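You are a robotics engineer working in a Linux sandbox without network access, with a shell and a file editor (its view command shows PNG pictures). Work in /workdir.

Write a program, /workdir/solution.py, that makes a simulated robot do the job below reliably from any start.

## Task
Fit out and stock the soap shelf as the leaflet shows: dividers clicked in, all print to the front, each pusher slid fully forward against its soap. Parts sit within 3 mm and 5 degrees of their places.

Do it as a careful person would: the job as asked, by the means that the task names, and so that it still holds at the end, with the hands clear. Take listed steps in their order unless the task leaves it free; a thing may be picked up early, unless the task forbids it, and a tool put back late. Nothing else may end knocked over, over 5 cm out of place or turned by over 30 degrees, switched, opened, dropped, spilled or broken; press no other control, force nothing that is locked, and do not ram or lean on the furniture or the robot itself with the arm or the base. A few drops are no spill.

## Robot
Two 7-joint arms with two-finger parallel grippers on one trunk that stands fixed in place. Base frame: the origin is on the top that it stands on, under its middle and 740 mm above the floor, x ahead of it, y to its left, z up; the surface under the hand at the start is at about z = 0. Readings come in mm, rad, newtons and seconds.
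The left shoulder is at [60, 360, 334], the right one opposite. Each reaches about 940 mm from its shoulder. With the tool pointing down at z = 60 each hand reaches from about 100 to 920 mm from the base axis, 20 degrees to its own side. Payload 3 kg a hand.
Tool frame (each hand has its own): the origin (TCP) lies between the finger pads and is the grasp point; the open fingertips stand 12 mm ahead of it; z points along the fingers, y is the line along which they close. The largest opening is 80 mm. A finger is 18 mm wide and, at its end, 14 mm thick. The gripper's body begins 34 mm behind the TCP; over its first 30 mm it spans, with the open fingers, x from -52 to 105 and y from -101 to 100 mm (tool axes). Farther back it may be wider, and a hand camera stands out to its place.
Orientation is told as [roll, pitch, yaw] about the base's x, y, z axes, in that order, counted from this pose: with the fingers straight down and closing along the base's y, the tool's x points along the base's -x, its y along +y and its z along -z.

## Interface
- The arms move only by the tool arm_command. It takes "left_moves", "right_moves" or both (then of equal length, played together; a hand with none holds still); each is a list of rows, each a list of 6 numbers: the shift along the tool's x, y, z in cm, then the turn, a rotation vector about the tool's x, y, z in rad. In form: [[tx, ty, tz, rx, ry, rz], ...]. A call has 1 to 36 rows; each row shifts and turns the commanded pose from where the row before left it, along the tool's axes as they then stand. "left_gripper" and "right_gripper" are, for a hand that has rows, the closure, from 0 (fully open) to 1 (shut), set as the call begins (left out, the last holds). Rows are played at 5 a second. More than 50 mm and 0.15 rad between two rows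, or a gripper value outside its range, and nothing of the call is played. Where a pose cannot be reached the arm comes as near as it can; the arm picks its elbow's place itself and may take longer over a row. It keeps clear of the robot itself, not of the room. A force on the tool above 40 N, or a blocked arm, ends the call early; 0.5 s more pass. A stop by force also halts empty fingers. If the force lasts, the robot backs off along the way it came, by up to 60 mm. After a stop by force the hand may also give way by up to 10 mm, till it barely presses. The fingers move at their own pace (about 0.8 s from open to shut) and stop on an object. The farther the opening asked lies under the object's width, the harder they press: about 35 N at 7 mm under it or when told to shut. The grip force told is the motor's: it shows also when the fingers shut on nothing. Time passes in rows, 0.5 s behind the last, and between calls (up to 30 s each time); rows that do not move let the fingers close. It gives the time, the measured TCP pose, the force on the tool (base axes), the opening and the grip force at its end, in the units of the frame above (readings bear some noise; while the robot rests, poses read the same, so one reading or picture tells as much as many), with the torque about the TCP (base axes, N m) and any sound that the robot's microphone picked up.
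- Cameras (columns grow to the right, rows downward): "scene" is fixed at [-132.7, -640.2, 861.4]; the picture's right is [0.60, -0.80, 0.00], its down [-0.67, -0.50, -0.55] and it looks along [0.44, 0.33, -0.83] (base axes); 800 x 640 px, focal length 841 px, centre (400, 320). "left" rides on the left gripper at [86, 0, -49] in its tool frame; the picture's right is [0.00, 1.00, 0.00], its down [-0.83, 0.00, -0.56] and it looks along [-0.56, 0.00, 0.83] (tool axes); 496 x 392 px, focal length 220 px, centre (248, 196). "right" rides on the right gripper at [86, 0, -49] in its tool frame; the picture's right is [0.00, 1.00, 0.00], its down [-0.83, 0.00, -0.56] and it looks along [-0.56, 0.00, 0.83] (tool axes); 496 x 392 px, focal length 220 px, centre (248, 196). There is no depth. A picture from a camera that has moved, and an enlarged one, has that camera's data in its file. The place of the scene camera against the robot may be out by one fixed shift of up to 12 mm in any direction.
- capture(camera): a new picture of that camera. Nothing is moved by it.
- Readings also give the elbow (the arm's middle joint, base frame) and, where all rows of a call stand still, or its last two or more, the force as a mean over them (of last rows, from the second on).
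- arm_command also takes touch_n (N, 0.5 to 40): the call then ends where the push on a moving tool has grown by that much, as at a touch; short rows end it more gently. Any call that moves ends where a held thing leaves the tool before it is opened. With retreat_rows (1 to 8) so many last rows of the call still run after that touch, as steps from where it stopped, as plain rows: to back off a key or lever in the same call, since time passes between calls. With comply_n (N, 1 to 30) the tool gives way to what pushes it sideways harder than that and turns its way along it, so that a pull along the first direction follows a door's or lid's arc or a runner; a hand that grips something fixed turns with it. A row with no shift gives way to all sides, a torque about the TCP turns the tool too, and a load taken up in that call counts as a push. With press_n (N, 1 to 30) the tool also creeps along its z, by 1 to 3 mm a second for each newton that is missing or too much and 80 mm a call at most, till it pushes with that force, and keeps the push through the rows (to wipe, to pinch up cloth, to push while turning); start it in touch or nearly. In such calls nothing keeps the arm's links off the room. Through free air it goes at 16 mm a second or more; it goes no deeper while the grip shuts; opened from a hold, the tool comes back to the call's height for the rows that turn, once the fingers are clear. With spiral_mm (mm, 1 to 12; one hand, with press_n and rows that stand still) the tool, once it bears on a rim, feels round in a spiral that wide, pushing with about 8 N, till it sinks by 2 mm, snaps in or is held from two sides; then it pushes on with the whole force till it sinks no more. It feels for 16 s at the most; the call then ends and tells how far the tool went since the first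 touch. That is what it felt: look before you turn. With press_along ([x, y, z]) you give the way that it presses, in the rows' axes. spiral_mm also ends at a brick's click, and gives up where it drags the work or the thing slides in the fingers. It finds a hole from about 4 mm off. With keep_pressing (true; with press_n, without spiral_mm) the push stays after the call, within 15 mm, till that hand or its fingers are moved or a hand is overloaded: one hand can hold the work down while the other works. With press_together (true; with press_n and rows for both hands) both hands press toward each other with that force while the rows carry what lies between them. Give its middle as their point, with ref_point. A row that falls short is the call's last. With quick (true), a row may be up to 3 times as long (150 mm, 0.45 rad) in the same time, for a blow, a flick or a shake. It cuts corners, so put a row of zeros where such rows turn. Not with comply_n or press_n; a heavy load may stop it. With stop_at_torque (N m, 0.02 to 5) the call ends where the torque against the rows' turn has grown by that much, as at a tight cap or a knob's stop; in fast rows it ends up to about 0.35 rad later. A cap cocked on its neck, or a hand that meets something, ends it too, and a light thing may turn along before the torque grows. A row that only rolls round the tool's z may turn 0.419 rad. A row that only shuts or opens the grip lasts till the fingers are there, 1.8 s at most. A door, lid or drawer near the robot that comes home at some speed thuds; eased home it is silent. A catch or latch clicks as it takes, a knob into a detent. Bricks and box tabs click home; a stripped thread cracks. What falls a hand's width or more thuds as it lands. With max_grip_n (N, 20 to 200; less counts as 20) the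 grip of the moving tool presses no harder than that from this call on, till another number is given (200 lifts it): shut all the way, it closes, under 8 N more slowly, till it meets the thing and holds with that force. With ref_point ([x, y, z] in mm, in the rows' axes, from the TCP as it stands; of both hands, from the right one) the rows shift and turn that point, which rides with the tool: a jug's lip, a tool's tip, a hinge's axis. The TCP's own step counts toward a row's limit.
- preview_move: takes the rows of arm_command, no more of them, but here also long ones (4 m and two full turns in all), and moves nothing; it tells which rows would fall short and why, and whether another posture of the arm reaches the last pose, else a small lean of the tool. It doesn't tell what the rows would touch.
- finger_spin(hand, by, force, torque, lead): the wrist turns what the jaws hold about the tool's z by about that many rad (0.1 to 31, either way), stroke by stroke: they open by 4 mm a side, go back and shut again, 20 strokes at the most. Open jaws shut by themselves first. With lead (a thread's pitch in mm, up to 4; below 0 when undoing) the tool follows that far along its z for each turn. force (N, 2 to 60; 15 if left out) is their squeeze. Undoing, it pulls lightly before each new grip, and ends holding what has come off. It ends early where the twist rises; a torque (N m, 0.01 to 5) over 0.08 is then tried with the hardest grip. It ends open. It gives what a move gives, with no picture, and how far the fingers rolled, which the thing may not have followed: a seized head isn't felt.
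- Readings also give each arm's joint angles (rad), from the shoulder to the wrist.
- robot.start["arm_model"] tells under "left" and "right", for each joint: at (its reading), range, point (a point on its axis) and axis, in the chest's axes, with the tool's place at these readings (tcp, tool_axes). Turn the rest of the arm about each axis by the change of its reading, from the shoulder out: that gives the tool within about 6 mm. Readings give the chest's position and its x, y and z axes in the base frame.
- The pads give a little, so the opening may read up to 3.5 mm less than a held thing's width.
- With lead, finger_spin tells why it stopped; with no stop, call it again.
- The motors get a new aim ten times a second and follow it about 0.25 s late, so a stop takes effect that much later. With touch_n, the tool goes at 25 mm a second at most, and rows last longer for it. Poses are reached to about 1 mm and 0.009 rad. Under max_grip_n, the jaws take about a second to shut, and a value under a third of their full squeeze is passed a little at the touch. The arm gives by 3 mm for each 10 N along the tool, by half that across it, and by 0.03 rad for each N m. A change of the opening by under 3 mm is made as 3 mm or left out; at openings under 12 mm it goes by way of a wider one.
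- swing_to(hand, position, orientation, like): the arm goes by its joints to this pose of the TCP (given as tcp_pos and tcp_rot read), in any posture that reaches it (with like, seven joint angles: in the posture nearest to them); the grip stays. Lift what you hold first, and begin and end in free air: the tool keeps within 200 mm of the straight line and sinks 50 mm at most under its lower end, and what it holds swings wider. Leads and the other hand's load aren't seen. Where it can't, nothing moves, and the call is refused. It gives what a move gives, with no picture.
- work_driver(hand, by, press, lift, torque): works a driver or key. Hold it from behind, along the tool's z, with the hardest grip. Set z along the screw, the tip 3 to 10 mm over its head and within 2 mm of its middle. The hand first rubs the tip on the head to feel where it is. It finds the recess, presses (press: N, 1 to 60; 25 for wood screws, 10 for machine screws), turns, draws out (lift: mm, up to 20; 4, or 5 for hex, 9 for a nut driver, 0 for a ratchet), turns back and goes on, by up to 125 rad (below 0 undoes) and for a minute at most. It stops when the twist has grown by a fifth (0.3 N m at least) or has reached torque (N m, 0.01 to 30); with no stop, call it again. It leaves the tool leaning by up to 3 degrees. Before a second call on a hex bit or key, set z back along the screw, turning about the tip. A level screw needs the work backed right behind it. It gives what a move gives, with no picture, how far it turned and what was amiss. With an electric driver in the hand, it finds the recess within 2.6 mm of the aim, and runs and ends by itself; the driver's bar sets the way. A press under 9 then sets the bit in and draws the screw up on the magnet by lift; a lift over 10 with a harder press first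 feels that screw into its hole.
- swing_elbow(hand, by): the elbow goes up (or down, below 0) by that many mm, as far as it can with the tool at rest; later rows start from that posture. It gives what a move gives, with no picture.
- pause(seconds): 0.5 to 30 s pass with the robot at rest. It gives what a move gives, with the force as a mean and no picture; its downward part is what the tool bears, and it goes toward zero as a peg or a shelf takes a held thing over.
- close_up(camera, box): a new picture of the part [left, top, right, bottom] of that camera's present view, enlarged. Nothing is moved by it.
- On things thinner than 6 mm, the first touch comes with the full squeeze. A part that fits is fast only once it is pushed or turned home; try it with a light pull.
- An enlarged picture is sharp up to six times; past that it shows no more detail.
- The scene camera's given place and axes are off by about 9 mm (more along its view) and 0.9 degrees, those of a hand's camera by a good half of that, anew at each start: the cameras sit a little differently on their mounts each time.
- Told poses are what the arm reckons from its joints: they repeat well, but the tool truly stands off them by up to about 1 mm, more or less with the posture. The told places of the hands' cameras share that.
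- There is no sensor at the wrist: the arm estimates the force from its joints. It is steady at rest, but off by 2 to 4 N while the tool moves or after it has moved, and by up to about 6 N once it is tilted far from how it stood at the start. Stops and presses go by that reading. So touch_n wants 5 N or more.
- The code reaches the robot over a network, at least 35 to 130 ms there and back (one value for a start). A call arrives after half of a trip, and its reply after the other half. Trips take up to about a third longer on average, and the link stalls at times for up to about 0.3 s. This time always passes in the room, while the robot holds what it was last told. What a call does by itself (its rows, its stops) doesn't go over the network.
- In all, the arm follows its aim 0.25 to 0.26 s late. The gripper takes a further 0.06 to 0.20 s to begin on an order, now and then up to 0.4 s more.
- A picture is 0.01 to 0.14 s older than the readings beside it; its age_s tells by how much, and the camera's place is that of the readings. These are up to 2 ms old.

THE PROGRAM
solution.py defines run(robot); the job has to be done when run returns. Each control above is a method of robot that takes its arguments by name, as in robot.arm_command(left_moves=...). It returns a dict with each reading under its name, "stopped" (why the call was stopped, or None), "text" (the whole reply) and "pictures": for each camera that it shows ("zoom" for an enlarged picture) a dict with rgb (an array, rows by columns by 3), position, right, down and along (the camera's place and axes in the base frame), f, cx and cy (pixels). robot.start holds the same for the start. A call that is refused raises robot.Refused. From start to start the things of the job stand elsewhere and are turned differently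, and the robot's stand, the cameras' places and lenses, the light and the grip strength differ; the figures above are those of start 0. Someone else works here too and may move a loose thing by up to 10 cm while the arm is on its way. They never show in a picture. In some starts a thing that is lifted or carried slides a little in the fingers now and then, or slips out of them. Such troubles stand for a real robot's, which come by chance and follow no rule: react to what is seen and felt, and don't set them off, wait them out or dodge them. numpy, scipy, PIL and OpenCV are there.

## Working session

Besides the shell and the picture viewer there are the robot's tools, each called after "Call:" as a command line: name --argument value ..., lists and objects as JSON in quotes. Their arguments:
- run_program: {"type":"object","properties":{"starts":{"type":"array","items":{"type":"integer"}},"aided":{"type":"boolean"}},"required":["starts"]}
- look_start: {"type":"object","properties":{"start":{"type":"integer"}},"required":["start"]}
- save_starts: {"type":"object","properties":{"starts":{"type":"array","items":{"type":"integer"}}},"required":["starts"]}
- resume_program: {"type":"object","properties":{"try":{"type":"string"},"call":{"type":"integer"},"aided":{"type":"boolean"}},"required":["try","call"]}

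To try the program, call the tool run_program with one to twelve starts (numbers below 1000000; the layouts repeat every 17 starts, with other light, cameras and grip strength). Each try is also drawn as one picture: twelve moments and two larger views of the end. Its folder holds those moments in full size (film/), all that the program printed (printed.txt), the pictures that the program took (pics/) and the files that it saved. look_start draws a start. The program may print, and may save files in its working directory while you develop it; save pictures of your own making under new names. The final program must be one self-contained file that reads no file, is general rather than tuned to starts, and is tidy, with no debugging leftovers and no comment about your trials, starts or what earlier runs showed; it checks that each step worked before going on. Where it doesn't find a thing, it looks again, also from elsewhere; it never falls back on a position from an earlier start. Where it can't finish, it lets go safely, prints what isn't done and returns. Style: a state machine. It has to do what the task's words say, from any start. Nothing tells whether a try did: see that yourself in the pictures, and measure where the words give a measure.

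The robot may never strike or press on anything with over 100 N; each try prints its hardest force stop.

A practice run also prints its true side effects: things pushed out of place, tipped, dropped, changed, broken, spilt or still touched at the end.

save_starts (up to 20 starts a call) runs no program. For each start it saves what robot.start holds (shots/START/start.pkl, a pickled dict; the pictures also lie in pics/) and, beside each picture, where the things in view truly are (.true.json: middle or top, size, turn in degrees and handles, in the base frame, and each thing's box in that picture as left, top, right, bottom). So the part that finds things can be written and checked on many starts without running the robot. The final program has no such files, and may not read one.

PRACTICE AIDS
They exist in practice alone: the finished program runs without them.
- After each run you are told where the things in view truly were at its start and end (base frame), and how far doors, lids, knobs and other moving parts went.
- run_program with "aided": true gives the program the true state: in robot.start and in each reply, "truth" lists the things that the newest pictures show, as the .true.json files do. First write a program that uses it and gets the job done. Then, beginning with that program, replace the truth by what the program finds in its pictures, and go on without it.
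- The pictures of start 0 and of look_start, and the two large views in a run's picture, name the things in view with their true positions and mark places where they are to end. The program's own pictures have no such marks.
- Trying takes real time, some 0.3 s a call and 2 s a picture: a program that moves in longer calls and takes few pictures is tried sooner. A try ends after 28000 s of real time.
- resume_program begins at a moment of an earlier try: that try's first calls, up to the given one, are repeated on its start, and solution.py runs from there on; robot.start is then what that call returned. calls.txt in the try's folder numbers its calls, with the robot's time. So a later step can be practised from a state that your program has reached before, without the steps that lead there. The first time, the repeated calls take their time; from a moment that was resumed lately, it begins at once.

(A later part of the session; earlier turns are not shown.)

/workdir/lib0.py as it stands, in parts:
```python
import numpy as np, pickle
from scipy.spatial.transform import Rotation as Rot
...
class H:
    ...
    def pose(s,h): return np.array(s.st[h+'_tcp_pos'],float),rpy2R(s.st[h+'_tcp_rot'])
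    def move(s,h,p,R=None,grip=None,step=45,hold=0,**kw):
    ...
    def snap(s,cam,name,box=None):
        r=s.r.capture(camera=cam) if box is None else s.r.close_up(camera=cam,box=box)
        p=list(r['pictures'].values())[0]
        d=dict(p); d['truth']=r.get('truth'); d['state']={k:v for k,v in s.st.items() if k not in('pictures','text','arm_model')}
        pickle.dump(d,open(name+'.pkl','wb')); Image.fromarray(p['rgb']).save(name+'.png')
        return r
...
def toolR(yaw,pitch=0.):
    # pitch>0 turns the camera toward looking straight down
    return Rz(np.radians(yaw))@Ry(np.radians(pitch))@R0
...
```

View /workdir/v/a.png

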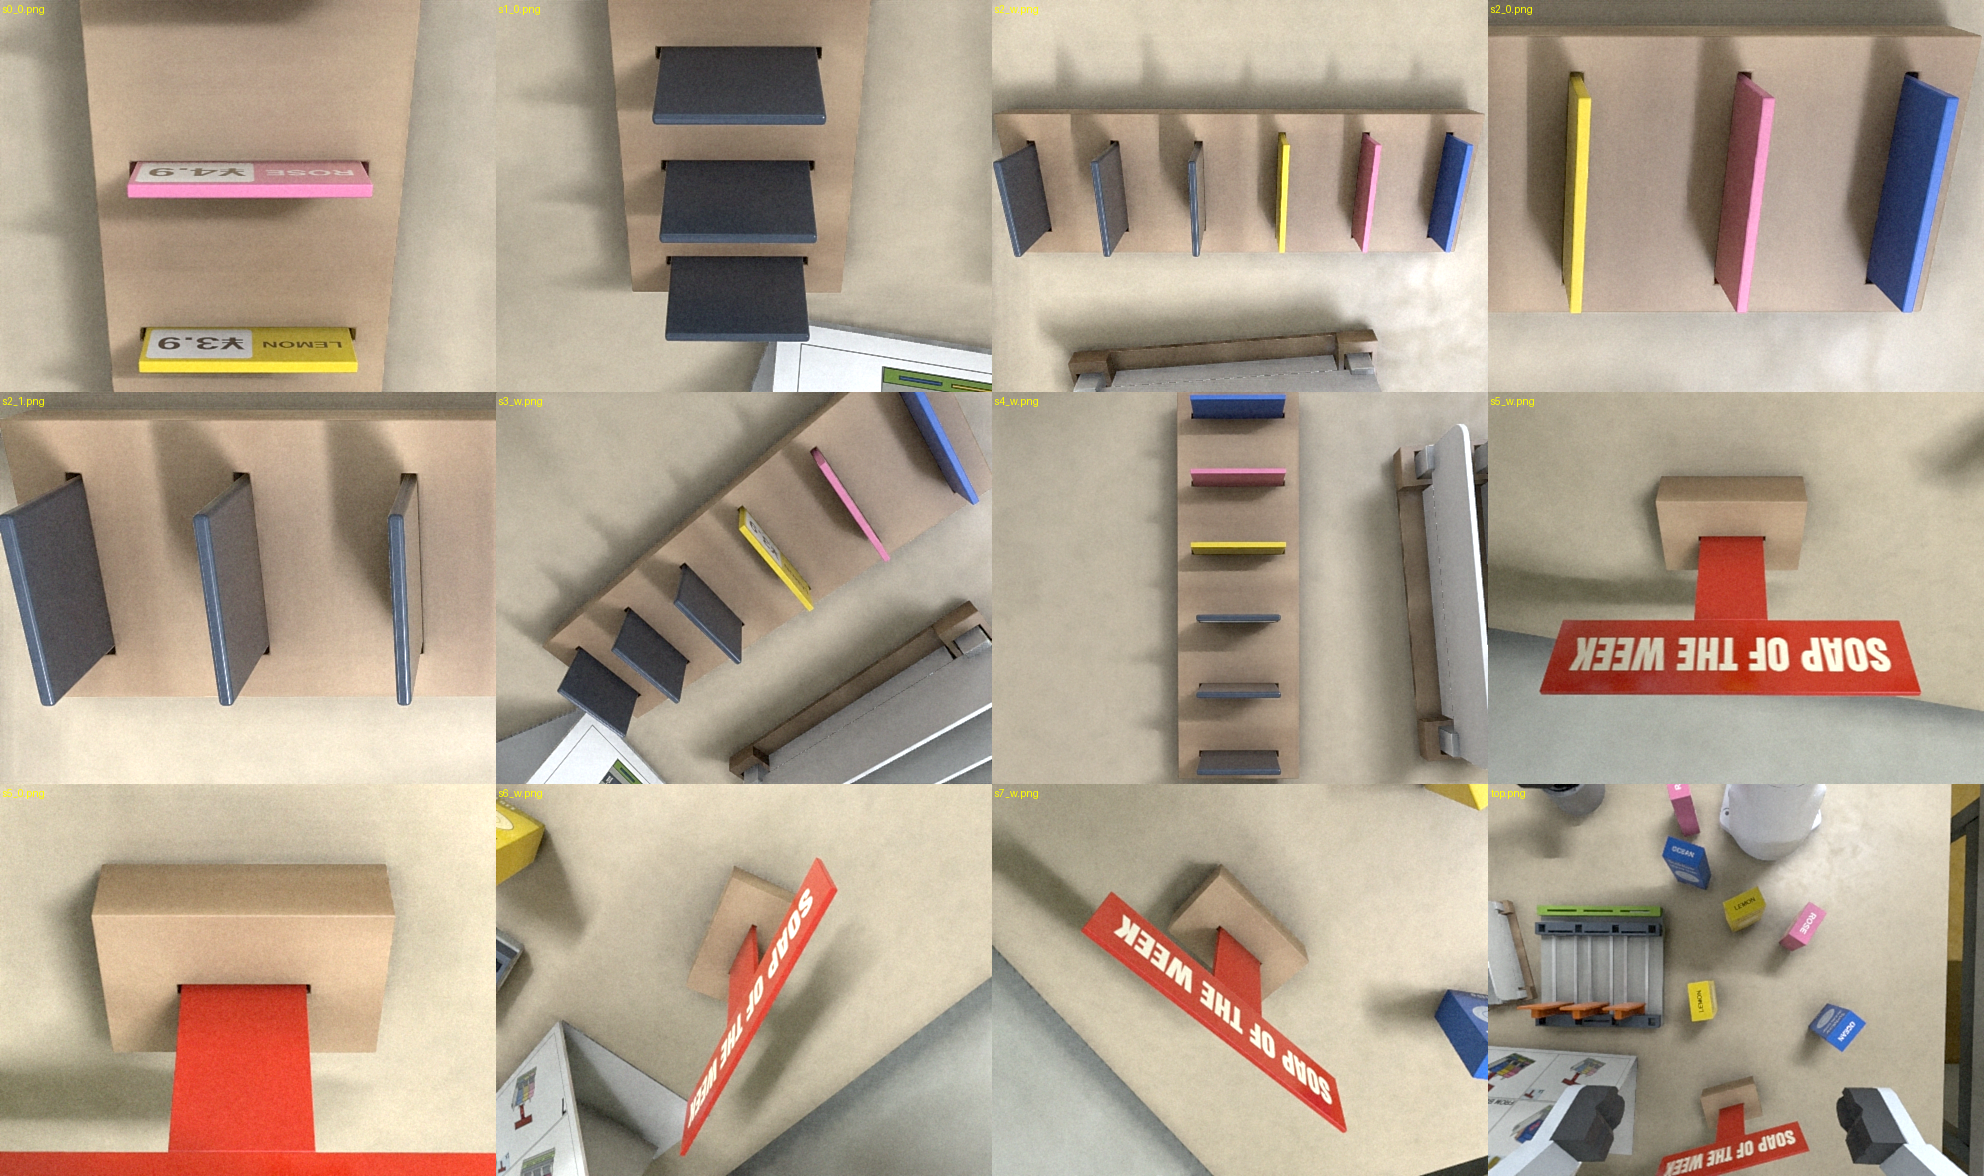

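```bash
cd /workdir; cat lib0.py > solution.py; cat >> solution.py <<'EOF'
def run(robot):
    h=H(robot)
    for hand in('left','right'):
        p,R=h.pose(hand); h.move(hand,[p[0],p[1],400])
    for hand,s in(('left',1),('right',-1)):
        h.move(hand,[430,330*s,480],toolR(0,34),hold=1)
    for hand in('left','right'):
        h.snap(hand,hand+'0')
        for j,b in enumerate([[0,0,248,196],[248,0,496,196],[0,196,248,392],[248,196,496,392]]): h.snap(hand,hand+'0_%d'%j,b)
    h.snap('scene','scene')
    h.move('left',[430,30,480],toolR(0,34),hold=1)
    h.snap('left','left1')
    for j,b in enumerate([[0,0,248,196],[248,0,496,196],[0,196,248,392],[248,196,496,392]]): h.snap('left','left1_%d'%j,b)
    print(h.st['text'])
EOF
```

```text
(no output)
```

Call:
run_program --starts '[17,18,19,20,21,22,23,24,25]' --aided true

```text
start 17: the program ran to its end; ended at 11 s after 21 calls; force stops 0; side effects: none; picture: runs/006_start17/film.png
truly, at the start (base frame, mm): front stop middle [377.0, -555.0, 27.0], turned -102.0 degrees; rose soap ticket middle [299.0, -538.0, 21.0], turned -102.0 degrees; rose soap box middle [516.0, -218.0, 44.0], turned -89.0 degrees; front stop middle [416.0, -564.0, 27.0], turned -102.0 degrees; lemon soap ticket middle [338.0, -547.0, 21.0], turned -102.0 degrees; lemon soap box middle [490.0, 290.0, 44.0], turned -176.0 degrees; lemon soap box middle [328.0, 23.0, 44.0], turned 43.0 degrees; front stop middle [456.0, -573.0, 27.0], turned -102.0 degrees; ocean soap ticket middle [260.0, -530.0, 21.0], turned -102.0 degrees; ocean soap box middle [315.0, 109.0, 44.0], turned -62.0 degrees; ocean soap box middle [560.0, 169.0, 44.0], turned 121.0 degrees; offer sign middle [425.0, 129.0, 82.0], turned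 -86.0 degrees; divider middle [371.0, -327.0, 30.0], turned -89.0 degrees; divider middle [371.0, -363.0, 30.0], turned -89.0 degrees; divider middle [372.0, -399.0, 30.0], turned -89.0 degrees; divider middle [372.0, -435.0, 30.0], turned -89.0 degrees
truly, at the end (base frame, mm): front stop middle [377.0, -555.0, 27.0], turned -102.0 degrees; rose soap ticket middle [299.0, -538.0, 21.0], turned -102.0 degrees; rose soap box middle [108.0, 199.0, 44.0], turned -106.0 degrees; rose soap box middle [516.0, -218.0, 44.0], turned -89.0 degrees; front stop middle [416.0, -564.0, 27.0], turned -102.0 degrees; lemon soap ticket middle [338.0, -547.0, 21.0], turned -102.0 degrees; lemon soap box middle [490.0, 290.0, 44.0], turned -176.0 degrees; lemon soap box middle [328.0, 23.0, 44.0], turned 43.0 degrees; front stop middle [456.0, -573.0, 27.0], turned -102.0 degrees; ocean soap ticket middle [260.0, -530.0, 21.0], turned -102.0 degrees; ocean soap box middle [315.0, 109.0, 44.0], turned -62.0 degrees; ocean soap box middle [560.0, 169.0, 44.0], turned 121.0 degrees; offer sign middle [425.0, 129.0, 82.0], turned -86.0 degrees; divider middle [371.0, -327.0, 30.0], turned -89.0 degrees; divider middle [371.0, -363.0, 30.0], turned -89.0 degrees; divider middle [372.0, -399.0, 30.0], turned -89.0 degrees
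move left [483.5 -40.8 400. ] -> [483.7 -40.3 399.3] rot err [0. 0. 0.] None F [0.0, -0.3, 0.5] w 79.9 t 0.8
move right [ 450.8 -498.2  400. ] -> [ 450.5 -498.   400.5] rot err [ 0.    -0.002  0.   ] None F [-0.7, 0.8, -0.2] w 79.9 t 1.7
move left [430. 330. 480.] -> [429.5 330.1 480.9] rot err [-0.004 -0.    -0.002] None F [0.4, 1.1, -0.3] w 79.9 t 4.4
move right [ 430. -330.  480.] -> [ 430.  -330.4  479.9] rot err [-0.006 -0.001  0.001] None F [-0.9, 0.1, 0.7] w 79.9 t 6.1
move left [430.  30. 480.] -> [430.4  29.1 479.2] rot err [ 0.002  0.002 -0.003] None F [-0.4, 1.0, -0.6] w 79.9 t 10.0
time_s: 10.0
left_tcp_pos: [430.4, 29.1, 479.2]
left_tcp_rot: [0.002, 0.595, -0.002]
left_ft_force: [-0.4, 1.0, -0.6]
left_wrist_torque: [-0.19, 0.02, 0.14]
left_gripper_width: 79.9
left_finger_force: 0.0
left_joint angles: [0.555, 0.126, 0.024, 1.522, 0.337, 1.988, 0.637]
left_elbow: [162.1, 293.9, 637.0]
right_tcp_pos: [429.7, -330.8, 480.0]
right_tcp_rot: [-0.005, 0.594, -0.003]
right_ft_force: [-0.5, 0.1, 0.6]
right_wrist_torque: [0.1, 0.18, 0.15]
right_gripper_width: 79.9
right_finger_force: 0.0
right_joint angles: [-0.213, -0.192, 0.244, 1.862, 0.056, 2.058, 0.026]
right_elbow: [82.0, -344.0, 658.9]
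left joints allow a turn about the tool's z of: [4.189, -1.396]
chest position: [-0.1, 0.2, 334.0]
chest axes: [[1.0, -0.0001, 0.0], [0.0001, 1.0, 0.0], [0.0, 0.0, 1.0]]

start 18: the program ran to its end; ended at 11 s after 21 calls; force stops 0; side effects: none; picture: runs/006_start18/film.png
truly, at the start (base frame, mm): front stop middle [367.0, -438.0, 27.0], turned -81.0 degrees; rose soap ticket middle [288.0, -450.0, 21.0], turned -81.0 degrees; rose soap box middle [304.0, 142.0, 44.0], turned 93.0 degrees; front stop middle [407.0, -432.0, 27.0], turned -81.0 degrees; lemon soap ticket middle [328.0, -444.0, 21.0], turned -81.0 degrees; lemon soap box middle [272.0, 298.0, 44.0], turned -121.0 degrees; lemon soap box middle [476.0, 396.0, 44.0], turned 169.0 degrees; front stop middle [446.0, -425.0, 27.0], turned -81.0 degrees; ocean soap ticket middle [249.0, -457.0, 21.0], turned -81.0 degrees; ocean soap box middle [495.0, 54.0, 44.0], turned -32.0 degrees; ocean soap box middle [234.0, 194.0, 44.0], turned -80.0 degrees; offer sign middle [423.0, 216.0, 82.0], turned -73.0 degrees; divider middle [316.0, -221.0, 30.0], turned -89.0 degrees; divider middle [317.0, -257.0, 30.0], turned -89.0 degrees; divider middle [317.0, -293.0, 30.0], turned -89.0 degrees; divider middle [318.0, -329.0, 30.0], turned -89.0 degrees
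truly, at the end (base frame, mm): front stop middle [367.0, -438.0, 27.0], turned -81.0 degrees; rose soap ticket middle [288.0, -450.0, 21.0], turned -81.0 degrees; rose soap box middle [304.0, 142.0, 44.0], turned 93.0 degrees; rose soap box middle [162.0, 192.0, 44.0], turned 69.0 degrees; front stop middle [407.0, -432.0, 27.0], turned -81.0 degrees; lemon soap ticket middle [328.0, -444.0, 21.0], turned -81.0 degrees; lemon soap box middle [272.0, 298.0, 44.0], turned -121.0 degrees; lemon soap box middle [476.0, 396.0, 44.0], turned 169.0 degrees; front stop middle [446.0, -425.0, 27.0], turned -81.0 degrees; ocean soap ticket middle [249.0, -457.0, 21.0], turned -81.0 degrees; ocean soap box middle [495.0, 54.0, 44.0], turned -32.0 degrees; ocean soap box middle [234.0, 194.0, 44.0], turned -80.0 degrees; offer sign middle [423.0, 216.0, 82.0], turned -73.0 degrees; divider middle [316.0, -221.0, 30.0], turned -89.0 degrees; divider middle [317.0, -257.0, 30.0], turned -89.0 degrees; divider middle [317.0, -293.0, 30.0], turned -89.0 degrees
move left [651.8 118.4 400. ] -> [651.8 118.3 399.8] rot err [0. 0. 0.] None F [1.4, -0.2, 0.0] w 80.0 t 1.3
move right [ 484.1 -381.5  400. ] -> [ 483.5 -381.9  401. ] rot err [ 0.    -0.002  0.   ] None F [0.0, 1.1, 1.9] w 80.0 t 2.4
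move left [430. 330. 480.] -> [430.  329.9 480.4] rot err [ 0.    -0.003  0.002] None F [2.7, -0.2, -0.1] w 80.0 t 4.8
move right [ 430. -330.  480.] -> [ 429.7 -329.9  479.8] rot err [-0.002 -0.003 -0.   ] None F [3.0, 1.3, 0.1] w 80.0 t 6.5
move left [430.  30. 480.] -> [429.6  29.6 479.5] rot err [0.    0.001 0.   ] None F [2.1, 1.2, 1.1] w 80.0 t 10.4
time_s: 10.4
left_tcp_pos: [429.6, 29.6, 479.5]
left_tcp_rot: [0.0, 0.594, 0.0]
left_ft_force: [2.1, 1.2, 1.1]
left_wrist_torque: [0.06, 0.11, 0.12]
left_gripper_width: 80.0
left_finger_force: 0.1
left_joint angles: [0.326, 0.124, 0.274, 1.529, 0.318, 1.977, 0.66]
left_elbow: [165.0, 301.0, 637.8]
right_tcp_pos: [429.7, -330.1, 479.8]
right_tcp_rot: [-0.004, 0.592, -0.004]
right_ft_force: [2.9, 0.7, 0.3]
right_wrist_torque: [0.16, 0.48, -0.02]
right_gripper_width: 80.0
right_finger_force: 0.0
right_joint angles: [-0.037, -0.187, 0.087, 1.866, 0.044, 2.054, 0.054]
right_elbow: [82.0, -353.9, 660.0]
left joints allow a turn about the tool's z of: [4.363, -1.396]
chest position: [-0.1, 0.0, 334.0]
chest axes: [[1.0, -0.0001, 0.0], [0.0001, 1.0, 0.0], [0.0, 0.0, 1.0]]

start 19: the program ran to its end; ended at 12 s after 21 calls; force stops 0; side effects: none; picture: runs/006_start19/film.png
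truly, at the start (base frame, mm): front stop middle [344.0, -533.0, 27.0], turned -83.0 degrees; rose soap ticket middle [265.0, -542.0, 21.0], turned -83.0 degrees; rose soap box middle [92.0, 58.0, 44.0], turned 6.0 degrees; front stop middle [384.0, -528.0, 27.0], turned -83.0 degrees; lemon soap ticket middle [304.0, -538.0, 21.0], turned -83.0 degrees; lemon soap box middle [551.0, 92.0, 44.0], turned -23.0 degrees; lemon soap box middle [159.0, 181.0, 44.0], turned -73.0 degrees; front stop middle [423.0, -523.0, 27.0], turned -83.0 degrees; ocean soap ticket middle [225.0, -547.0, 21.0], turned -83.0 degrees; ocean soap box middle [102.0, -69.0, 44.0], turned 146.0 degrees; offer sign middle [435.0, 105.0, 82.0], turned -101.0 degrees; divider middle [310.0, -310.0, 30.0], turned -94.0 degrees; divider middle [308.0, -345.0, 30.0], turned -94.0 degrees; divider middle [305.0, -381.0, 30.0], turned -94.0 degrees; divider middle [302.0, -417.0, 30.0], turned -94.0 degrees; leaflet middle [597.0, -196.0, 133.0], turned -85.0 degrees
truly, at the end (base frame, mm): front stop middle [344.0, -533.0, 27.0], turned -83.0 degrees; rose soap ticket middle [265.0, -542.0, 21.0], turned -83.0 degrees; rose soap box middle [271.0, 154.0, 44.0], turned 141.0 degrees; rose soap box middle [92.0, 58.0, 44.0], turned 6.0 degrees; front stop middle [384.0, -528.0, 27.0], turned -83.0 degrees; lemon soap ticket middle [304.0, -538.0, 21.0], turned -83.0 degrees; lemon soap box middle [551.0, 92.0, 44.0], turned -23.0 degrees; lemon soap box middle [159.0, 181.0, 44.0], turned -73.0 degrees; front stop middle [423.0, -523.0, 27.0], turned -83.0 degrees; ocean soap ticket middle [225.0, -547.0, 21.0], turned -83.0 degrees; ocean soap box middle [405.0, 345.0, 44.0], turned -48.0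 degrees; ocean soap box middle [102.0, -69.0, 44.0], turned 146.0 degrees; offer sign middle [435.0, 105.0, 82.0], turned -101.0 degrees; divider middle [310.0, -310.0, 30.0], turned -94.0 degrees; divider middle [308.0, -345.0, 30.0], turned -94.0 degrees; divider middle [305.0, -381.0, 30.0], turned -94.0 degrees
move left [624.5 -51.7 400. ] -> [624.2 -51.3 400.3] rot err [0. 0. 0.] None F [0.4, -0.4, -0.2] w 79.9 t 1.1
move right [ 331.6 -415.4  400. ] -> [ 331.2 -415.5  400.5] rot err [ 0.    -0.001  0.   ] None F [-1.6, -2.3, 0.0] w 79.9 t 2.1
move left [430. 330. 480.] -> [429.7 329.6 480.3] rot err [-0.002 -0.001 -0.002] None F [-0.9, 0.4, -2.5] w 79.9 t 4.9
move right [ 430. -330.  480.] -> [ 430.2 -330.   479.9] rot err [-0.002 -0.001 -0.004] None F [-0.7, -1.2, 0.4] w 79.9 t 6.8
move left [430.  30. 480.] -> [430.5  30.1 479.4] rot err [-0.    -0.001 -0.001] None F [-0.3, -0.6, -2.5] w 79.9 t 11.1
time_s: 11.1
left_tcp_pos: [430.5, 30.1, 479.4]
left_tcp_rot: [0.0, 0.592, -0.001]
left_ft_force: [-0.3, -0.6, -2.5]
left_wrist_torque: [0.19, 0.21, 0.0]
left_gripper_width: 79.9
left_finger_force: 0.1
left_joint angles: [0.452, 0.124, 0.136, 1.525, 0.326, 1.983, 0.646]
left_elbow: [163.0, 296.9, 637.8]
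right_tcp_pos: [429.9, -330.4, 479.8]
right_tcp_rot: [-0.002, 0.592, -0.005]
right_ft_force: [-0.4, -0.9, 0.2]
right_wrist_torque: [-0.06, -0.04, 0.0]
right_gripper_width: 79.9
right_finger_force: 0.0
right_joint angles: [0.216, -0.188, -0.143, 1.866, 0.024, 2.053, 0.094]
right_elbow: [83.1, -366.8, 660.1]
left joints allow a turn about the tool's z of: [4.189, -1.396]
chest position: [0.1, 0.0, 334.0]
chest axes: [[1.0, -0.0001, 0.0], [0.0001, 1.0, 0.0], [0.0, 0.0, 1.0]]

start 20: the program ran to its end; ended at 12 s after 21 calls; force stops 0; side effects: none; picture: runs/006_start20/film.png
truly, at the start (base frame, mm): front stop middle [368.0, -548.0, 27.0], turned -83.0 degrees; rose soap ticket middle [289.0, -558.0, 21.0], turned -83.0 degrees; rose soap box middle [342.0, 213.0, 44.0], turned -92.0 degrees; rose soap box middle [320.0, 77.0, 44.0], turned 116.0 degrees; front stop middle [408.0, -543.0, 27.0], turned -83.0 degrees; lemon soap ticket middle [329.0, -553.0, 21.0], turned -83.0 degrees; lemon soap box middle [178.0, -178.0, 44.0], turned 85.0 degrees; front stop middle [448.0, -538.0, 27.0], turned -83.0 degrees; ocean soap ticket middle [249.0, -563.0, 21.0], turned -83.0 degrees; ocean soap box middle [201.0, 184.0, 44.0], turned 56.0 degrees; ocean soap box middle [350.0, 311.0, 44.0], turned 87.0 degrees; offer sign middle [468.0, 151.0, 82.0], turned -97.0 degrees; divider middle [350.0, -327.0, 30.0], turned -95.0 degrees; divider middle [347.0, -362.0, 30.0], turned -95.0 degrees; divider middle [344.0, -398.0, 30.0], turned -95.0 degrees; divider middle [341.0, -434.0, 30.0], turned -95.0 degrees
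truly, at the end (base frame, mm): front stop middle [368.0, -548.0, 27.0], turned -83.0 degrees; rose soap ticket middle [289.0, -558.0, 21.0], turned -83.0 degrees; rose soap box middle [342.0, 213.0, 44.0], turned -92.0 degrees; rose soap box middle [320.0, 77.0, 44.0], turned 116.0 degrees; front stop middle [408.0, -543.0, 27.0], turned -83.0 degrees; lemon soap ticket middle [329.0, -553.0, 21.0], turned -83.0 degrees; lemon soap box middle [178.0, -178.0, 44.0], turned 85.0 degrees; lemon soap box middle [130.0, 41.0, 44.0], turned 48.0 degrees; front stop middle [448.0, -538.0, 27.0], turned -83.0 degrees; ocean soap ticket middle [249.0, -563.0, 21.0], turned -83.0 degrees; ocean soap box middle [201.0, 184.0, 44.0], turned 56.0 degrees; ocean soap box middle [350.0, 311.0, 44.0], turned 87.0 degrees; offer sign middle [468.0, 151.0, 82.0], turned -97.0 degrees; divider middle [350.0, -327.0, 30.0], turned -95.0 degrees; divider middle [347.0, -362.0, 30.0], turned -95.0 degrees; divider middle [344.0, -398.0, 30.0], turned -95.0 degrees
move left [553.4 -87.4 400. ] -> [553.1 -86.9 399.3] rot err [0. 0. 0.] None F [0.6, 0.8, 0.0] w 80.0 t 1.0
move right [ 432.6 -513.8  400. ] -> [ 432.  -513.4  400.7] rot err [ 0.    -0.002  0.   ] None F [0.2, 0.2, -0.3] w 80.0 t 1.9
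move left [430. 330. 480.] -> [429.8 329.5 480.3] rot err [ 0. -0.  0.] None F [-0.3, 0.5, 0.4] w 80.0 t 4.7
move right [ 430. -330.  480.] -> [ 430.4 -329.9  480. ] rot err [ 0.    -0.001  0.   ] None F [-0.2, -0.6, 0.4] w 80.0 t 6.5
move left [430.  30. 480.] -> [430.4  29.1 480.2] rot err [ 0.002 -0.    -0.001] None F [0.9, 2.1, -1.2] w 80.0 t 10.9
time_s: 10.9
left_tcp_pos: [430.4, 29.1, 480.2]
left_tcp_rot: [0.002, 0.593, 0.0]
left_ft_force: [0.9, 2.1, -1.2]
left_wrist_torque: [-0.4, 0.03, 0.16]
left_gripper_width: 80.0
left_finger_force: 0.1
left_joint angles: [0.482, 0.126, 0.105, 1.518, 0.33, 1.988, 0.646]
left_elbow: [162.8, 296.0, 636.9]
right_tcp_pos: [430.4, -330.0, 479.9]
right_tcp_rot: [0.002, 0.593, 0.0]
right_ft_force: [0.1, -0.1, 0.4]
right_wrist_torque: [0.08, 0.08, -0.16]
right_gripper_width: 80.0
right_finger_force: 0.0
right_joint angles: [-0.241, -0.192, 0.269, 1.861, 0.065, 2.058, 0.021]
right_elbow: [83.0, -343.1, 659.1]
left joints allow a turn about the tool's z of: [4.189, -1.396]
chest position: [-0.1, 0.0, 334.1]
chest axes: [[1.0, -0.0001, 0.0], [0.0001, 1.0, 0.0], [0.0, 0.0, 1.0]]

start 21: the program ran to its end; ended at 12 s after 21 calls; force stops 0; side effects: none; picture: runs/006_start21/film.png
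truly, at the start (base frame, mm): front stop middle [273.0, -568.0, 27.0], turned -94.0 degrees; rose soap ticket middle [193.0, -563.0, 21.0], turned -94.0 degrees; rose soap box middle [94.0, -22.0, 44.0], turned -69.0 degrees; rose soap box middle [448.0, -151.0, 44.0], turned 131.0 degrees; front stop middle [313.0, -571.0, 27.0], turned -94.0 degrees; lemon soap ticket middle [233.0, -566.0, 21.0], turned -94.0 degrees; lemon soap box middle [282.0, 248.0, 44.0], turned 13.0 degrees; front stop middle [353.0, -574.0, 27.0], turned -94.0 degrees; ocean soap ticket middle [153.0, -560.0, 21.0], turned -94.0 degrees; ocean soap box middle [197.0, 178.0, 44.0], turned -162.0 degrees; ocean soap box middle [410.0, 244.0, 44.0], turned 101.0 degrees; offer sign middle [423.0, 81.0, 82.0], turned -97.0 degrees; divider middle [343.0, -366.0, 30.0], turned -99.0 degrees; divider middle [338.0, -401.0, 30.0], turned -99.0 degrees; divider middle [332.0, -437.0, 30.0], turned -99.0 degrees; divider middle [327.0, -472.0, 30.0], turned -99.0 degrees
truly, at the end (base frame, mm): front stop middle [273.0, -568.0, 27.0], turned -94.0 degrees; rose soap ticket middle [193.0, -563.0, 21.0], turned -94.0 degrees; rose soap box middle [94.0, -22.0, 44.0], turned -69.0 degrees; rose soap box middle [448.0, -151.0, 44.0], turned 131.0 degrees; front stop middle [313.0, -571.0, 27.0], turned -94.0 degrees; lemon soap ticket middle [233.0, -566.0, 21.0], turned -94.0 degrees; lemon soap box middle [174.0, 104.0, 44.0], turned -87.0 degrees; lemon soap box middle [282.0, 248.0, 44.0], turned 13.0 degrees; front stop middle [353.0, -574.0, 27.0], turned -94.0 degrees; ocean soap ticket middle [153.0, -560.0, 21.0], turned -94.0 degrees; ocean soap box middle [197.0, 178.0, 44.0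], turned -162.0 degrees; ocean soap box middle [410.0, 244.0, 44.0], turned 101.0 degrees; offer sign middle [423.0, 81.0, 82.0], turned -97.0 degrees; divider middle [343.0, -366.0, 30.0], turned -99.0 degrees; divider middle [338.0, -401.0, 30.0], turned -99.0 degrees; divider middle [332.0, -437.0, 30.0], turned -99.0 degrees
move left [589.7  -9.4 400. ] -> [589.4  -9.2 399.8] rot err [0.002 0.    0.   ] None F [-0.9, 0.1, -0.3] w 80.0 t 1.2
move right [ 347.  -491.8  400. ] -> [ 346.7 -492.3  399.9] rot err [ 0.    -0.002  0.   ] None F [-1.1, -2.4, 1.7] w 80.0 t 2.3
move left [430. 330. 480.] -> [430.  330.4 479.2] rot err [-0.004 -0.    -0.002] None F [-2.3, 0.3, -0.4] w 80.0 t 4.9
move right [ 430. -330.  480.] -> [ 429.7 -330.5  480.5] rot err [-0.002 -0.003  0.001] None F [-0.4, -1.0, -0.1] w 80.0 t 6.7
move left [430.  30. 480.] -> [430.4  29.9 479.1] rot err [0.005 0.002 0.004] None F [-1.9, 0.1, -0.3] w 80.0 t 10.8
time_s: 10.8
left_tcp_pos: [430.4, 29.9, 479.1]
left_tcp_rot: [0.006, 0.595, 0.007]
left_ft_force: [-1.9, 0.1, -0.3]
left_wrist_torque: [0.03, -0.01, -0.1]
left_gripper_width: 80.0
left_finger_force: 0.0
left_joint angles: [0.447, 0.124, 0.141, 1.525, 0.328, 1.984, 0.653]
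left_elbow: [163.0, 298.1, 636.8]
right_tcp_pos: [429.5, -330.9, 480.0]
right_tcp_rot: [-0.002, 0.592, -0.002]
right_ft_force: [-0.2, -0.5, -0.6]
right_wrist_torque: [0.2, -0.04, -0.22]
right_gripper_width: 80.0
right_finger_force: 0.2
right_joint angles: [-0.4, -0.206, 0.408, 1.864, 0.077, 2.059, -0.009]
right_elbow: [82.0, -334.1, 659.1]
left joints allow a turn about the tool's z of: [4.189, -1.396]
chest position: [-0.1, 0.1, 334.0]
chest axes: [[1.0, -0.0001, 0.0], [0.0001, 1.0, 0.0], [0.0, 0.0, 1.0]]

start 22: the program ran to its end; ended at 11 s after 21 calls; force stops 0; side effects: none; picture: runs/006_start22/film.png
truly, at the start (base frame, mm): front stop middle [333.0, -230.0, 27.0], turned -91.0 degrees; rose soap ticket middle [253.0, -229.0, 21.0], turned -91.0 degrees; rose soap box middle [454.0, 627.0, 44.0], turned 131.0 degrees; rose soap box middle [243.0, 320.0, 44.0], turned 17.0 degrees; front stop middle [373.0, -231.0, 27.0], turned -91.0 degrees; lemon soap ticket middle [293.0, -230.0, 21.0], turned -91.0 degrees; lemon soap box middle [404.0, 426.0, 44.0], turned 150.0 degrees; lemon soap box middle [295.0, 432.0, 44.0], turned -122.0 degrees; front stop middle [413.0, -231.0, 27.0], turned -91.0 degrees; ocean soap box middle [216.0, 405.0, 44.0], turned -9.0 degrees; ocean soap box middle [319.0, 545.0, 44.0], turned 104.0 degrees; offer sign middle [551.0, 408.0, 82.0], turned -83.0 degrees; divider middle [351.0, -19.0, 30.0], turned -83.0 degrees; divider middle [355.0, -55.0, 30.0], turned -83.0 degrees; divider middle [359.0, -91.0, 30.0], turned -83.0 degrees; divider middle [363.0, -127.0, 30.0], turned -83.0 degrees
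truly, at the end (base frame, mm): front stop middle [333.0, -230.0, 27.0], turned -91.0 degrees; rose soap ticket middle [253.0, -229.0, 21.0], turned -91.0 degrees; rose soap box middle [454.0, 627.0, 44.0], turned 131.0 degrees; rose soap box middle [243.0, 320.0, 44.0], turned 17.0 degrees; front stop middle [373.0, -231.0, 27.0], turned -91.0 degrees; lemon soap ticket middle [293.0, -230.0, 21.0], turned -91.0 degrees; lemon soap box middle [404.0, 426.0, 44.0], turned 150.0 degrees; lemon soap box middle [295.0, 432.0, 44.0], turned -122.0 degrees; front stop middle [413.0, -231.0, 27.0], turned -91.0 degrees; ocean soap ticket middle [213.0, -229.0, 21.0], turned -91.0 degrees; ocean soap box middle [216.0, 405.0, 44.0], turned -9.0 degrees; ocean soap box middle [319.0, 545.0, 44.0], turned 104.0 degrees; offer sign middle [551.0, 408.0, 82.0], turned -83.0 degrees; divider middle [351.0, -19.0, 30.0], turned -83.0 degrees; divider middle [355.0, -55.0, 30.0], turned -83.0 degrees; divider middle [359.0, -91.0, 30.0], turned -83.0 degrees
move left [436.1 361.6 400. ] -> [436.1 361.3 400. ] rot err [0. 0. 0.] None F [-0.5, 0.5, 1.5] w 80.0 t 1.3
move right [ 642.9 -124.7  400. ] -> [ 642.5 -124.8  400.4] rot err [ 0.    -0.002  0.   ] None F [-0.7, 0.8, -1.0] w 80.0 t 2.2
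move left [430. 330. 480.] -> [430.2 330.6 480. ] rot err [ 0.002 -0.001 -0.004] None F [0.9, 2.0, 2.7] w 80.0 t 4.0
move right [ 430. -330.  480.] -> [ 429.8 -329.6  480.1] rot err [ 0.002 -0.003  0.003] None F [-0.4, 1.4, -1.6] w 80.0 t 6.2
move left [430.  30. 480.] -> [430.7  29.9 480. ] rot err [0.002 0.004 0.006] None F [1.2, 0.6, 3.4] w 80.0 t 10.4
time_s: 10.4
left_tcp_pos: [430.7, 29.9, 480.0]
left_tcp_rot: [0.002, 0.597, 0.007]
left_ft_force: [1.2, 0.6, 3.4]
left_wrist_torque: [0.03, -0.04, -0.05]
left_gripper_width: 80.0
left_finger_force: 0.0
left_joint angles: [0.283, 0.131, 0.318, 1.524, 0.316, 1.979, 0.67]
left_elbow: [167.0, 302.1, 637.0]
right_tcp_pos: [429.7, -330.1, 480.0]
right_tcp_rot: [0.003, 0.59, 0.005]
right_ft_force: [-0.3, 1.6, -1.7]
right_wrist_torque: [-0.26, 0.03, 0.12]
right_gripper_width: 80.0
right_finger_force: 0.0
right_joint angles: [0.145, -0.188, -0.077, 1.866, 0.03, 2.053, 0.075]
right_elbow: [82.2, -363.1, 659.9]
left joints allow a turn about the tool's z of: [4.363, -1.396]
chest position: [-0.0, 0.2, 334.1]
chest axes: [[1.0, -0.0001, 0.0], [0.0001, 1.0, 0.0], [0.0, 0.0, 1.0]]

start 23: the program ran to its end; ended at 13 s after 21 calls; force stops 0; side effects: none; picture: runs/006_start23/film.png
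truly, at the start (base frame, mm): front stop middle [258.0, -587.0, 27.0], turned -77.0 degrees; rose soap ticket middle [180.0, -604.0, 21.0], turned -77.0 degrees; rose soap box middle [319.0, 261.0, 44.0], turned -134.0 degrees; front stop middle [297.0, -578.0, 27.0], turned -77.0 degrees; lemon soap ticket middle [219.0, -595.0, 21.0], turned -77.0 degrees; lemon soap box middle [252.0, 128.0, 44.0], turned 11.0 degrees; lemon soap box middle [484.0, -8.0, 44.0], turned -103.0 degrees; front stop middle [336.0, -569.0, 27.0], turned -77.0 degrees; ocean soap ticket middle [141.0, -613.0, 21.0], turned -77.0 degrees; ocean soap box middle [92.0, 29.0, 44.0], turned -53.0 degrees; ocean soap box middle [80.0, 129.0, 44.0], turned -92.0 degrees; offer sign middle [376.0, 111.0, 82.0], turned -85.0 degrees; divider middle [309.0, -376.0, 30.0], turned -91.0 degrees; divider middle [309.0, -412.0, 30.0], turned -91.0 degrees; divider middle [309.0, -448.0, 30.0], turned -91.0 degrees; divider middle [308.0, -484.0, 30.0], turned -91.0 degrees
truly, at the end (base frame, mm): front stop middle [258.0, -587.0, 27.0], turned -77.0 degrees; rose soap ticket middle [180.0, -604.0, 21.0], turned -77.0 degrees; rose soap box middle [319.0, 261.0, 44.0], turned -134.0 degrees; rose soap box middle [207.0, -23.0, 44.0], turned -14.0 degrees; front stop middle [297.0, -578.0, 27.0], turned -77.0 degrees; lemon soap ticket middle [219.0, -595.0, 21.0], turned -77.0 degrees; lemon soap box middle [252.0, 128.0, 44.0], turned 11.0 degrees; lemon soap box middle [484.0, -8.0, 44.0], turned -103.0 degrees; front stop middle [336.0, -569.0, 27.0], turned -77.0 degrees; ocean soap ticket middle [141.0, -613.0, 21.0], turned -77.0 degrees; ocean soap box middle [92.0, 29.0, 44.0],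 turned -53.0 degrees; ocean soap box middle [80.0, 129.0, 44.0], turned -92.0 degrees; offer sign middle [376.0, 111.0, 82.0], turned -85.0 degrees; divider middle [309.0, -376.0, 30.0], turned -91.0 degrees; divider middle [309.0, -412.0, 30.0], turned -91.0 degrees; divider middle [309.0, -448.0, 30.0], turned -91.0 degrees
move left [557.3 -51.2 400. ] -> [557.2 -50.8 399.4] rot err [0. 0. 0.] None F [-0.1, -1.6, -0.3] w 80.1 t 1.0
move right [ 417.5 -495.5  400. ] -> [ 417.4 -495.5  399.7] rot err [0. 0. 0.] None F [-0.2, 0.1, -0.2] w 80.1 t 1.8
move left [430. 330. 480.] -> [429.8 330.  479.7] rot err [-0.006  0.002 -0.003] None F [0.2, -2.0, -1.6] w 80.1 t 4.7
move right [ 430. -330.  480.] -> [ 430.1 -329.9  479.9] rot err [-0.002 -0.    -0.003] None F [-1.9, 0.3, 0.5] w 80.1 t 6.5
move left [430.  30. 480.] -> [431.1  29.9 479.6] rot err [0.006 0.001 0.003] None F [-0.8, 0.2, -0.2] w 80.1 t 11.5
time_s: 11.5
left_tcp_pos: [431.1, 29.9, 479.6]
left_tcp_rot: [0.007, 0.594, 0.007]
left_ft_force: [-0.8, 0.2, -0.2]
left_wrist_torque: [0.24, 0.11, 0.15]
left_gripper_width: 80.1
left_finger_force: 0.0
left_joint angles: [0.497, 0.127, 0.086, 1.518, 0.332, 1.988, 0.649]
left_elbow: [163.9, 296.1, 636.9]
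right_tcp_pos: [430.0, -330.3, 479.8]
right_tcp_rot: [0.0, 0.593, -0.004]
right_ft_force: [-1.4, 0.8, 0.4]
right_wrist_torque: [0.07, -0.11, -0.04]
right_gripper_width: 80.1
right_finger_force: 0.0
right_joint angles: [-0.211, -0.19, 0.241, 1.862, 0.061, 2.058, 0.028]
right_elbow: [83.1, -345.1, 659.1]
left joints allow a turn about the tool's z of: [4.189, -1.396]
chest position: [0.0, -0.1, 334.0]
chest axes: [[1.0, -0.0001, 0.0], [0.0001, 1.0, 0.0], [0.0, 0.0, 1.0]]

start 24: the program ran to its end; ended at 11 s after 21 calls; force stops 0; side effects: none; picture: runs/006_start24/film.png
truly, at the start (base frame, mm): front stop middle [278.0, -553.0, 27.0], turned -97.0 degrees; rose soap ticket middle [199.0, -543.0, 21.0], turned -97.0 degrees; rose soap box middle [200.0, 261.0, 44.0], turned -11.0 degrees; front stop middle [318.0, -558.0, 27.0], turned -97.0 degrees; lemon soap ticket middle [239.0, -548.0, 21.0], turned -97.0 degrees; lemon soap box middle [470.0, 63.0, 44.0], turned -62.0 degrees; lemon soap box middle [308.0, 49.0, 44.0], turned 32.0 degrees; front stop middle [358.0, -563.0, 27.0], turned -97.0 degrees; ocean soap ticket middle [159.0, -538.0, 21.0], turned -97.0 degrees; ocean soap box middle [156.0, -52.0, 44.0], turned 146.0 degrees; ocean soap box middle [159.0, 126.0, 44.0], turned -42.0 degrees; offer sign middle [385.0, 199.0, 82.0], turned -102.0 degrees; divider middle [368.0, -336.0, 30.0], turned -86.0 degrees; divider middle [370.0, -372.0, 30.0], turned -86.0 degrees; divider middle [372.0, -408.0, 30.0], turned -86.0 degrees; divider middle [374.0, -444.0, 30.0], turned -86.0 degrees
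truly, at the end (base frame, mm): front stop middle [278.0, -553.0, 27.0], turned -97.0 degrees; rose soap ticket middle [199.0, -543.0, 21.0], turned -97.0 degrees; rose soap box middle [144.0, 23.0, 44.0], turned 22.0 degrees; rose soap box middle [200.0, 261.0, 44.0], turned -11.0 degrees; front stop middle [318.0, -558.0, 27.0], turned -97.0 degrees; lemon soap ticket middle [239.0, -548.0, 21.0], turned -97.0 degrees; lemon soap box middle [470.0, 63.0, 44.0], turned -62.0 degrees; lemon soap box middle [308.0, 49.0, 44.0], turned 32.0 degrees; front stop middle [358.0, -563.0, 27.0], turned -97.0 degrees; ocean soap ticket middle [159.0, -538.0, 21.0], turned -97.0 degrees; ocean soap box middle [156.0, -52.0, 44.0], turned 146.0 degrees; ocean soap box middle [159.0, 126.0, 44.0], turned -42.0 degrees; offer sign middle [385.0, 199.0, 82.0], turned -102.0 degrees; divider middle [368.0, -336.0, 30.0], turned -86.0 degrees; divider middle [370.0, -372.0, 30.0], turned -86.0 degrees; divider middle [372.0, -408.0, 30.0], turned -86.0 degrees
move left [606.9 -64.7 400. ] -> [606.7 -64.7 400. ] rot err [ 0.     0.    -0.002] None F [-2.6, -2.7, -0.1] w 80.0 t 0.9
move right [ 401.2 -437.2  400. ] -> [ 400.7 -436.9  400.8] rot err [ 0.    -0.001  0.   ] None F [-0.8, -1.0, -1.2] w 80.0 t 1.9
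move left [430. 330. 480.] -> [429.3 329.8 480.2] rot err [-0.002 -0.001  0.002] None F [-0.6, -0.4, -2.0] w 80.0 t 4.9
move right [ 430. -330.  480.] -> [ 430.3 -330.1  480.1] rot err [ 0.    -0.001  0.002] None F [-2.3, -1.9, 1.3] w 80.0 t 6.6
move left [430.  30. 480.] -> [429.4  29.1 479.1] rot err [ 0.    -0.001  0.002] None F [-0.9, -0.9, -1.2] w 80.0 t 10.6
time_s: 10.6
left_tcp_pos: [429.4, 29.1, 479.1]
left_tcp_rot: [0.0, 0.592, 0.002]
left_ft_force: [-0.9, -0.9, -1.2]
left_wrist_torque: [0.15, 0.01, -0.01]
left_gripper_width: 80.0
left_finger_force: 0.0
left_joint angles: [0.469, 0.12, 0.119, 1.529, 0.33, 1.979, 0.648]
left_elbow: [161.9, 296.8, 637.8]
right_tcp_pos: [429.8, -330.5, 479.9]
right_tcp_rot: [0.002, 0.594, 0.002]
right_ft_force: [-1.7, -1.7, 1.5]
right_wrist_torque: [0.17, -0.39, 0.1]
right_gripper_width: 80.0
right_finger_force: 0.0
right_joint angles: [-0.15, -0.19, 0.187, 1.864, 0.054, 2.058, 0.031]
right_elbow: [82.0, -348.1, 659.9]
left joints allow a turn about the tool's z of: [4.189, -1.396]
chest position: [-0.3, 0.0, 334.0]
chest axes: [[1.0, -0.0001, 0.0], [0.0001, 1.0, 0.0], [0.0, 0.0, 1.0]]

start 25: the program ran to its end; ended at 10 s after 21 calls; force stops 0; side effects: none; picture: runs/006_start25/film.png
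truly, at the start (base frame, mm): front stop middle [379.0, -422.0, 27.0], turned -89.0 degrees; rose soap ticket middle [299.0, -424.0, 21.0], turned -89.0 degrees; rose soap box middle [338.0, 454.0, 44.0], turned -42.0 degrees; rose soap box middle [498.0, -61.0, 44.0], turned 86.0 degrees; front stop middle [419.0, -421.0, 27.0], turned -89.0 degrees; lemon soap ticket middle [339.0, -423.0, 21.0], turned -89.0 degrees; lemon soap box middle [235.0, 368.0, 44.0], turned 43.0 degrees; lemon soap box middle [156.0, 145.0, 44.0], turned 4.0 degrees; front stop middle [459.0, -420.0, 27.0], turned -89.0 degrees; ocean soap ticket middle [259.0, -424.0, 21.0], turned -89.0 degrees; ocean soap box middle [239.0, 240.0, 44.0], turned 87.0 degrees; ocean soap box middle [321.0, 227.0, 44.0], turned 144.0 degrees; offer sign middle [467.0, 196.0, 82.0], turned -119.0 degrees; divider middle [323.0, -215.0, 30.0], turned -81.0 degrees; divider middle [329.0, -250.0, 30.0], turned -81.0 degrees; divider middle [334.0, -286.0, 30.0], turned -81.0 degrees
truly, at the end (base frame, mm): front stop middle [379.0, -422.0, 27.0], turned -89.0 degrees; rose soap ticket middle [299.0, -424.0, 21.0], turned -89.0 degrees; rose soap box middle [338.0, 454.0, 44.0], turned -42.0 degrees; rose soap box middle [498.0, -61.0, 44.0], turned 86.0 degrees; front stop middle [419.0, -421.0, 27.0], turned -89.0 degrees; lemon soap ticket middle [339.0, -423.0, 21.0], turned -89.0 degrees; lemon soap box middle [235.0, 368.0, 44.0], turned 43.0 degrees; lemon soap box middle [156.0, 145.0, 44.0], turned 4.0 degrees; front stop middle [459.0, -420.0, 27.0], turned -89.0 degrees; ocean soap ticket middle [259.0, -424.0, 21.0], turned -89.0 degrees; ocean soap box middle [239.0, 240.0, 44.0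], turned 87.0 degrees; ocean soap box middle [321.0, 227.0, 44.0], turned 144.0 degrees; offer sign middle [467.0, 196.0, 82.0], turned -119.0 degrees; divider middle [323.0, -215.0, 30.0], turned -81.0 degrees; divider middle [329.0, -250.0, 30.0], turned -81.0 degrees; divider middle [334.0, -286.0, 30.0], turned -81.0 degrees
move left [626.8 130.2 400. ] -> [626.6 130.2 400.3] rot err [0. 0. 0.] None F [1.5, 0.5, -2.0] w 80.0 t 0.9
move right [ 469.9 -444.6  400. ] -> [ 469.  -444.6  399.8] rot err [ 0.    -0.002  0.   ] None F [0.1, 0.4, -2.0] w 80.0 t 1.9
move left [430. 330. 480.] -> [429.6 330.5 480.6] rot err [-0.002 -0.002  0.003] None F [-0.6, -1.5, -0.8] w 80.0 t 4.0
move right [ 430. -330.  480.] -> [ 430.5 -330.8  480.2] rot err [ 0.003 -0.003 -0.004] None F [1.0, -1.1, -0.6] w 80.0 t 5.8
move left [430.  30. 480.] -> [429.4  30.1 478.8] rot err [-0.     0.001  0.002] None F [-0.7, 0.4, -1.2] w 80.0 t 9.7
time_s: 9.7
left_tcp_pos: [429.4, 30.1, 478.8]
left_tcp_rot: [0.0, 0.594, 0.002]
left_ft_force: [-0.7, 0.4, -1.2]
left_wrist_torque: [0.03, 0.12, 0.05]
left_gripper_width: 80.0
left_finger_force: 0.1
left_joint angles: [0.382, 0.12, 0.211, 1.532, 0.323, 1.976, 0.654]
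left_elbow: [162.9, 300.0, 638.1]
right_tcp_pos: [430.0, -330.6, 480.0]
right_tcp_rot: [0.004, 0.591, -0.002]
right_ft_force: [0.7, -1.1, -0.6]
right_wrist_torque: [0.1, 0.0, 0.18]
right_gripper_width: 80.0
right_finger_force: 0.0
right_joint angles: [-0.112, -0.188, 0.15, 1.862, 0.054, 2.056, 0.04]
right_elbow: [81.9, -350.1, 659.9]
left joints allow a turn about the tool's z of: [4.189, -1.396]
chest position: [0.1, -0.1, 333.8]
chest axes: [[1.0, -0.0001, 0.0], [0.0001, 1.0, 0.0], [0.0, 0.0, 1.0]]
```

```bash
cd /workdir; sed -i 's/^import numpy as np, pickle/import numpy as np, pickle, builtins\ndef print(*a):\n    with open("log.txt","a") as f: builtins.print(*a,file=f)/' lib0.py solution.py; head -5 solution.py
```

```text
import numpy as np, pickle, builtins
def print(*a):
    with open("log.txt","a") as f: builtins.print(*a,file=f)
from scipy.spatial.transform import Rotation as Rot
from PIL import Image
```

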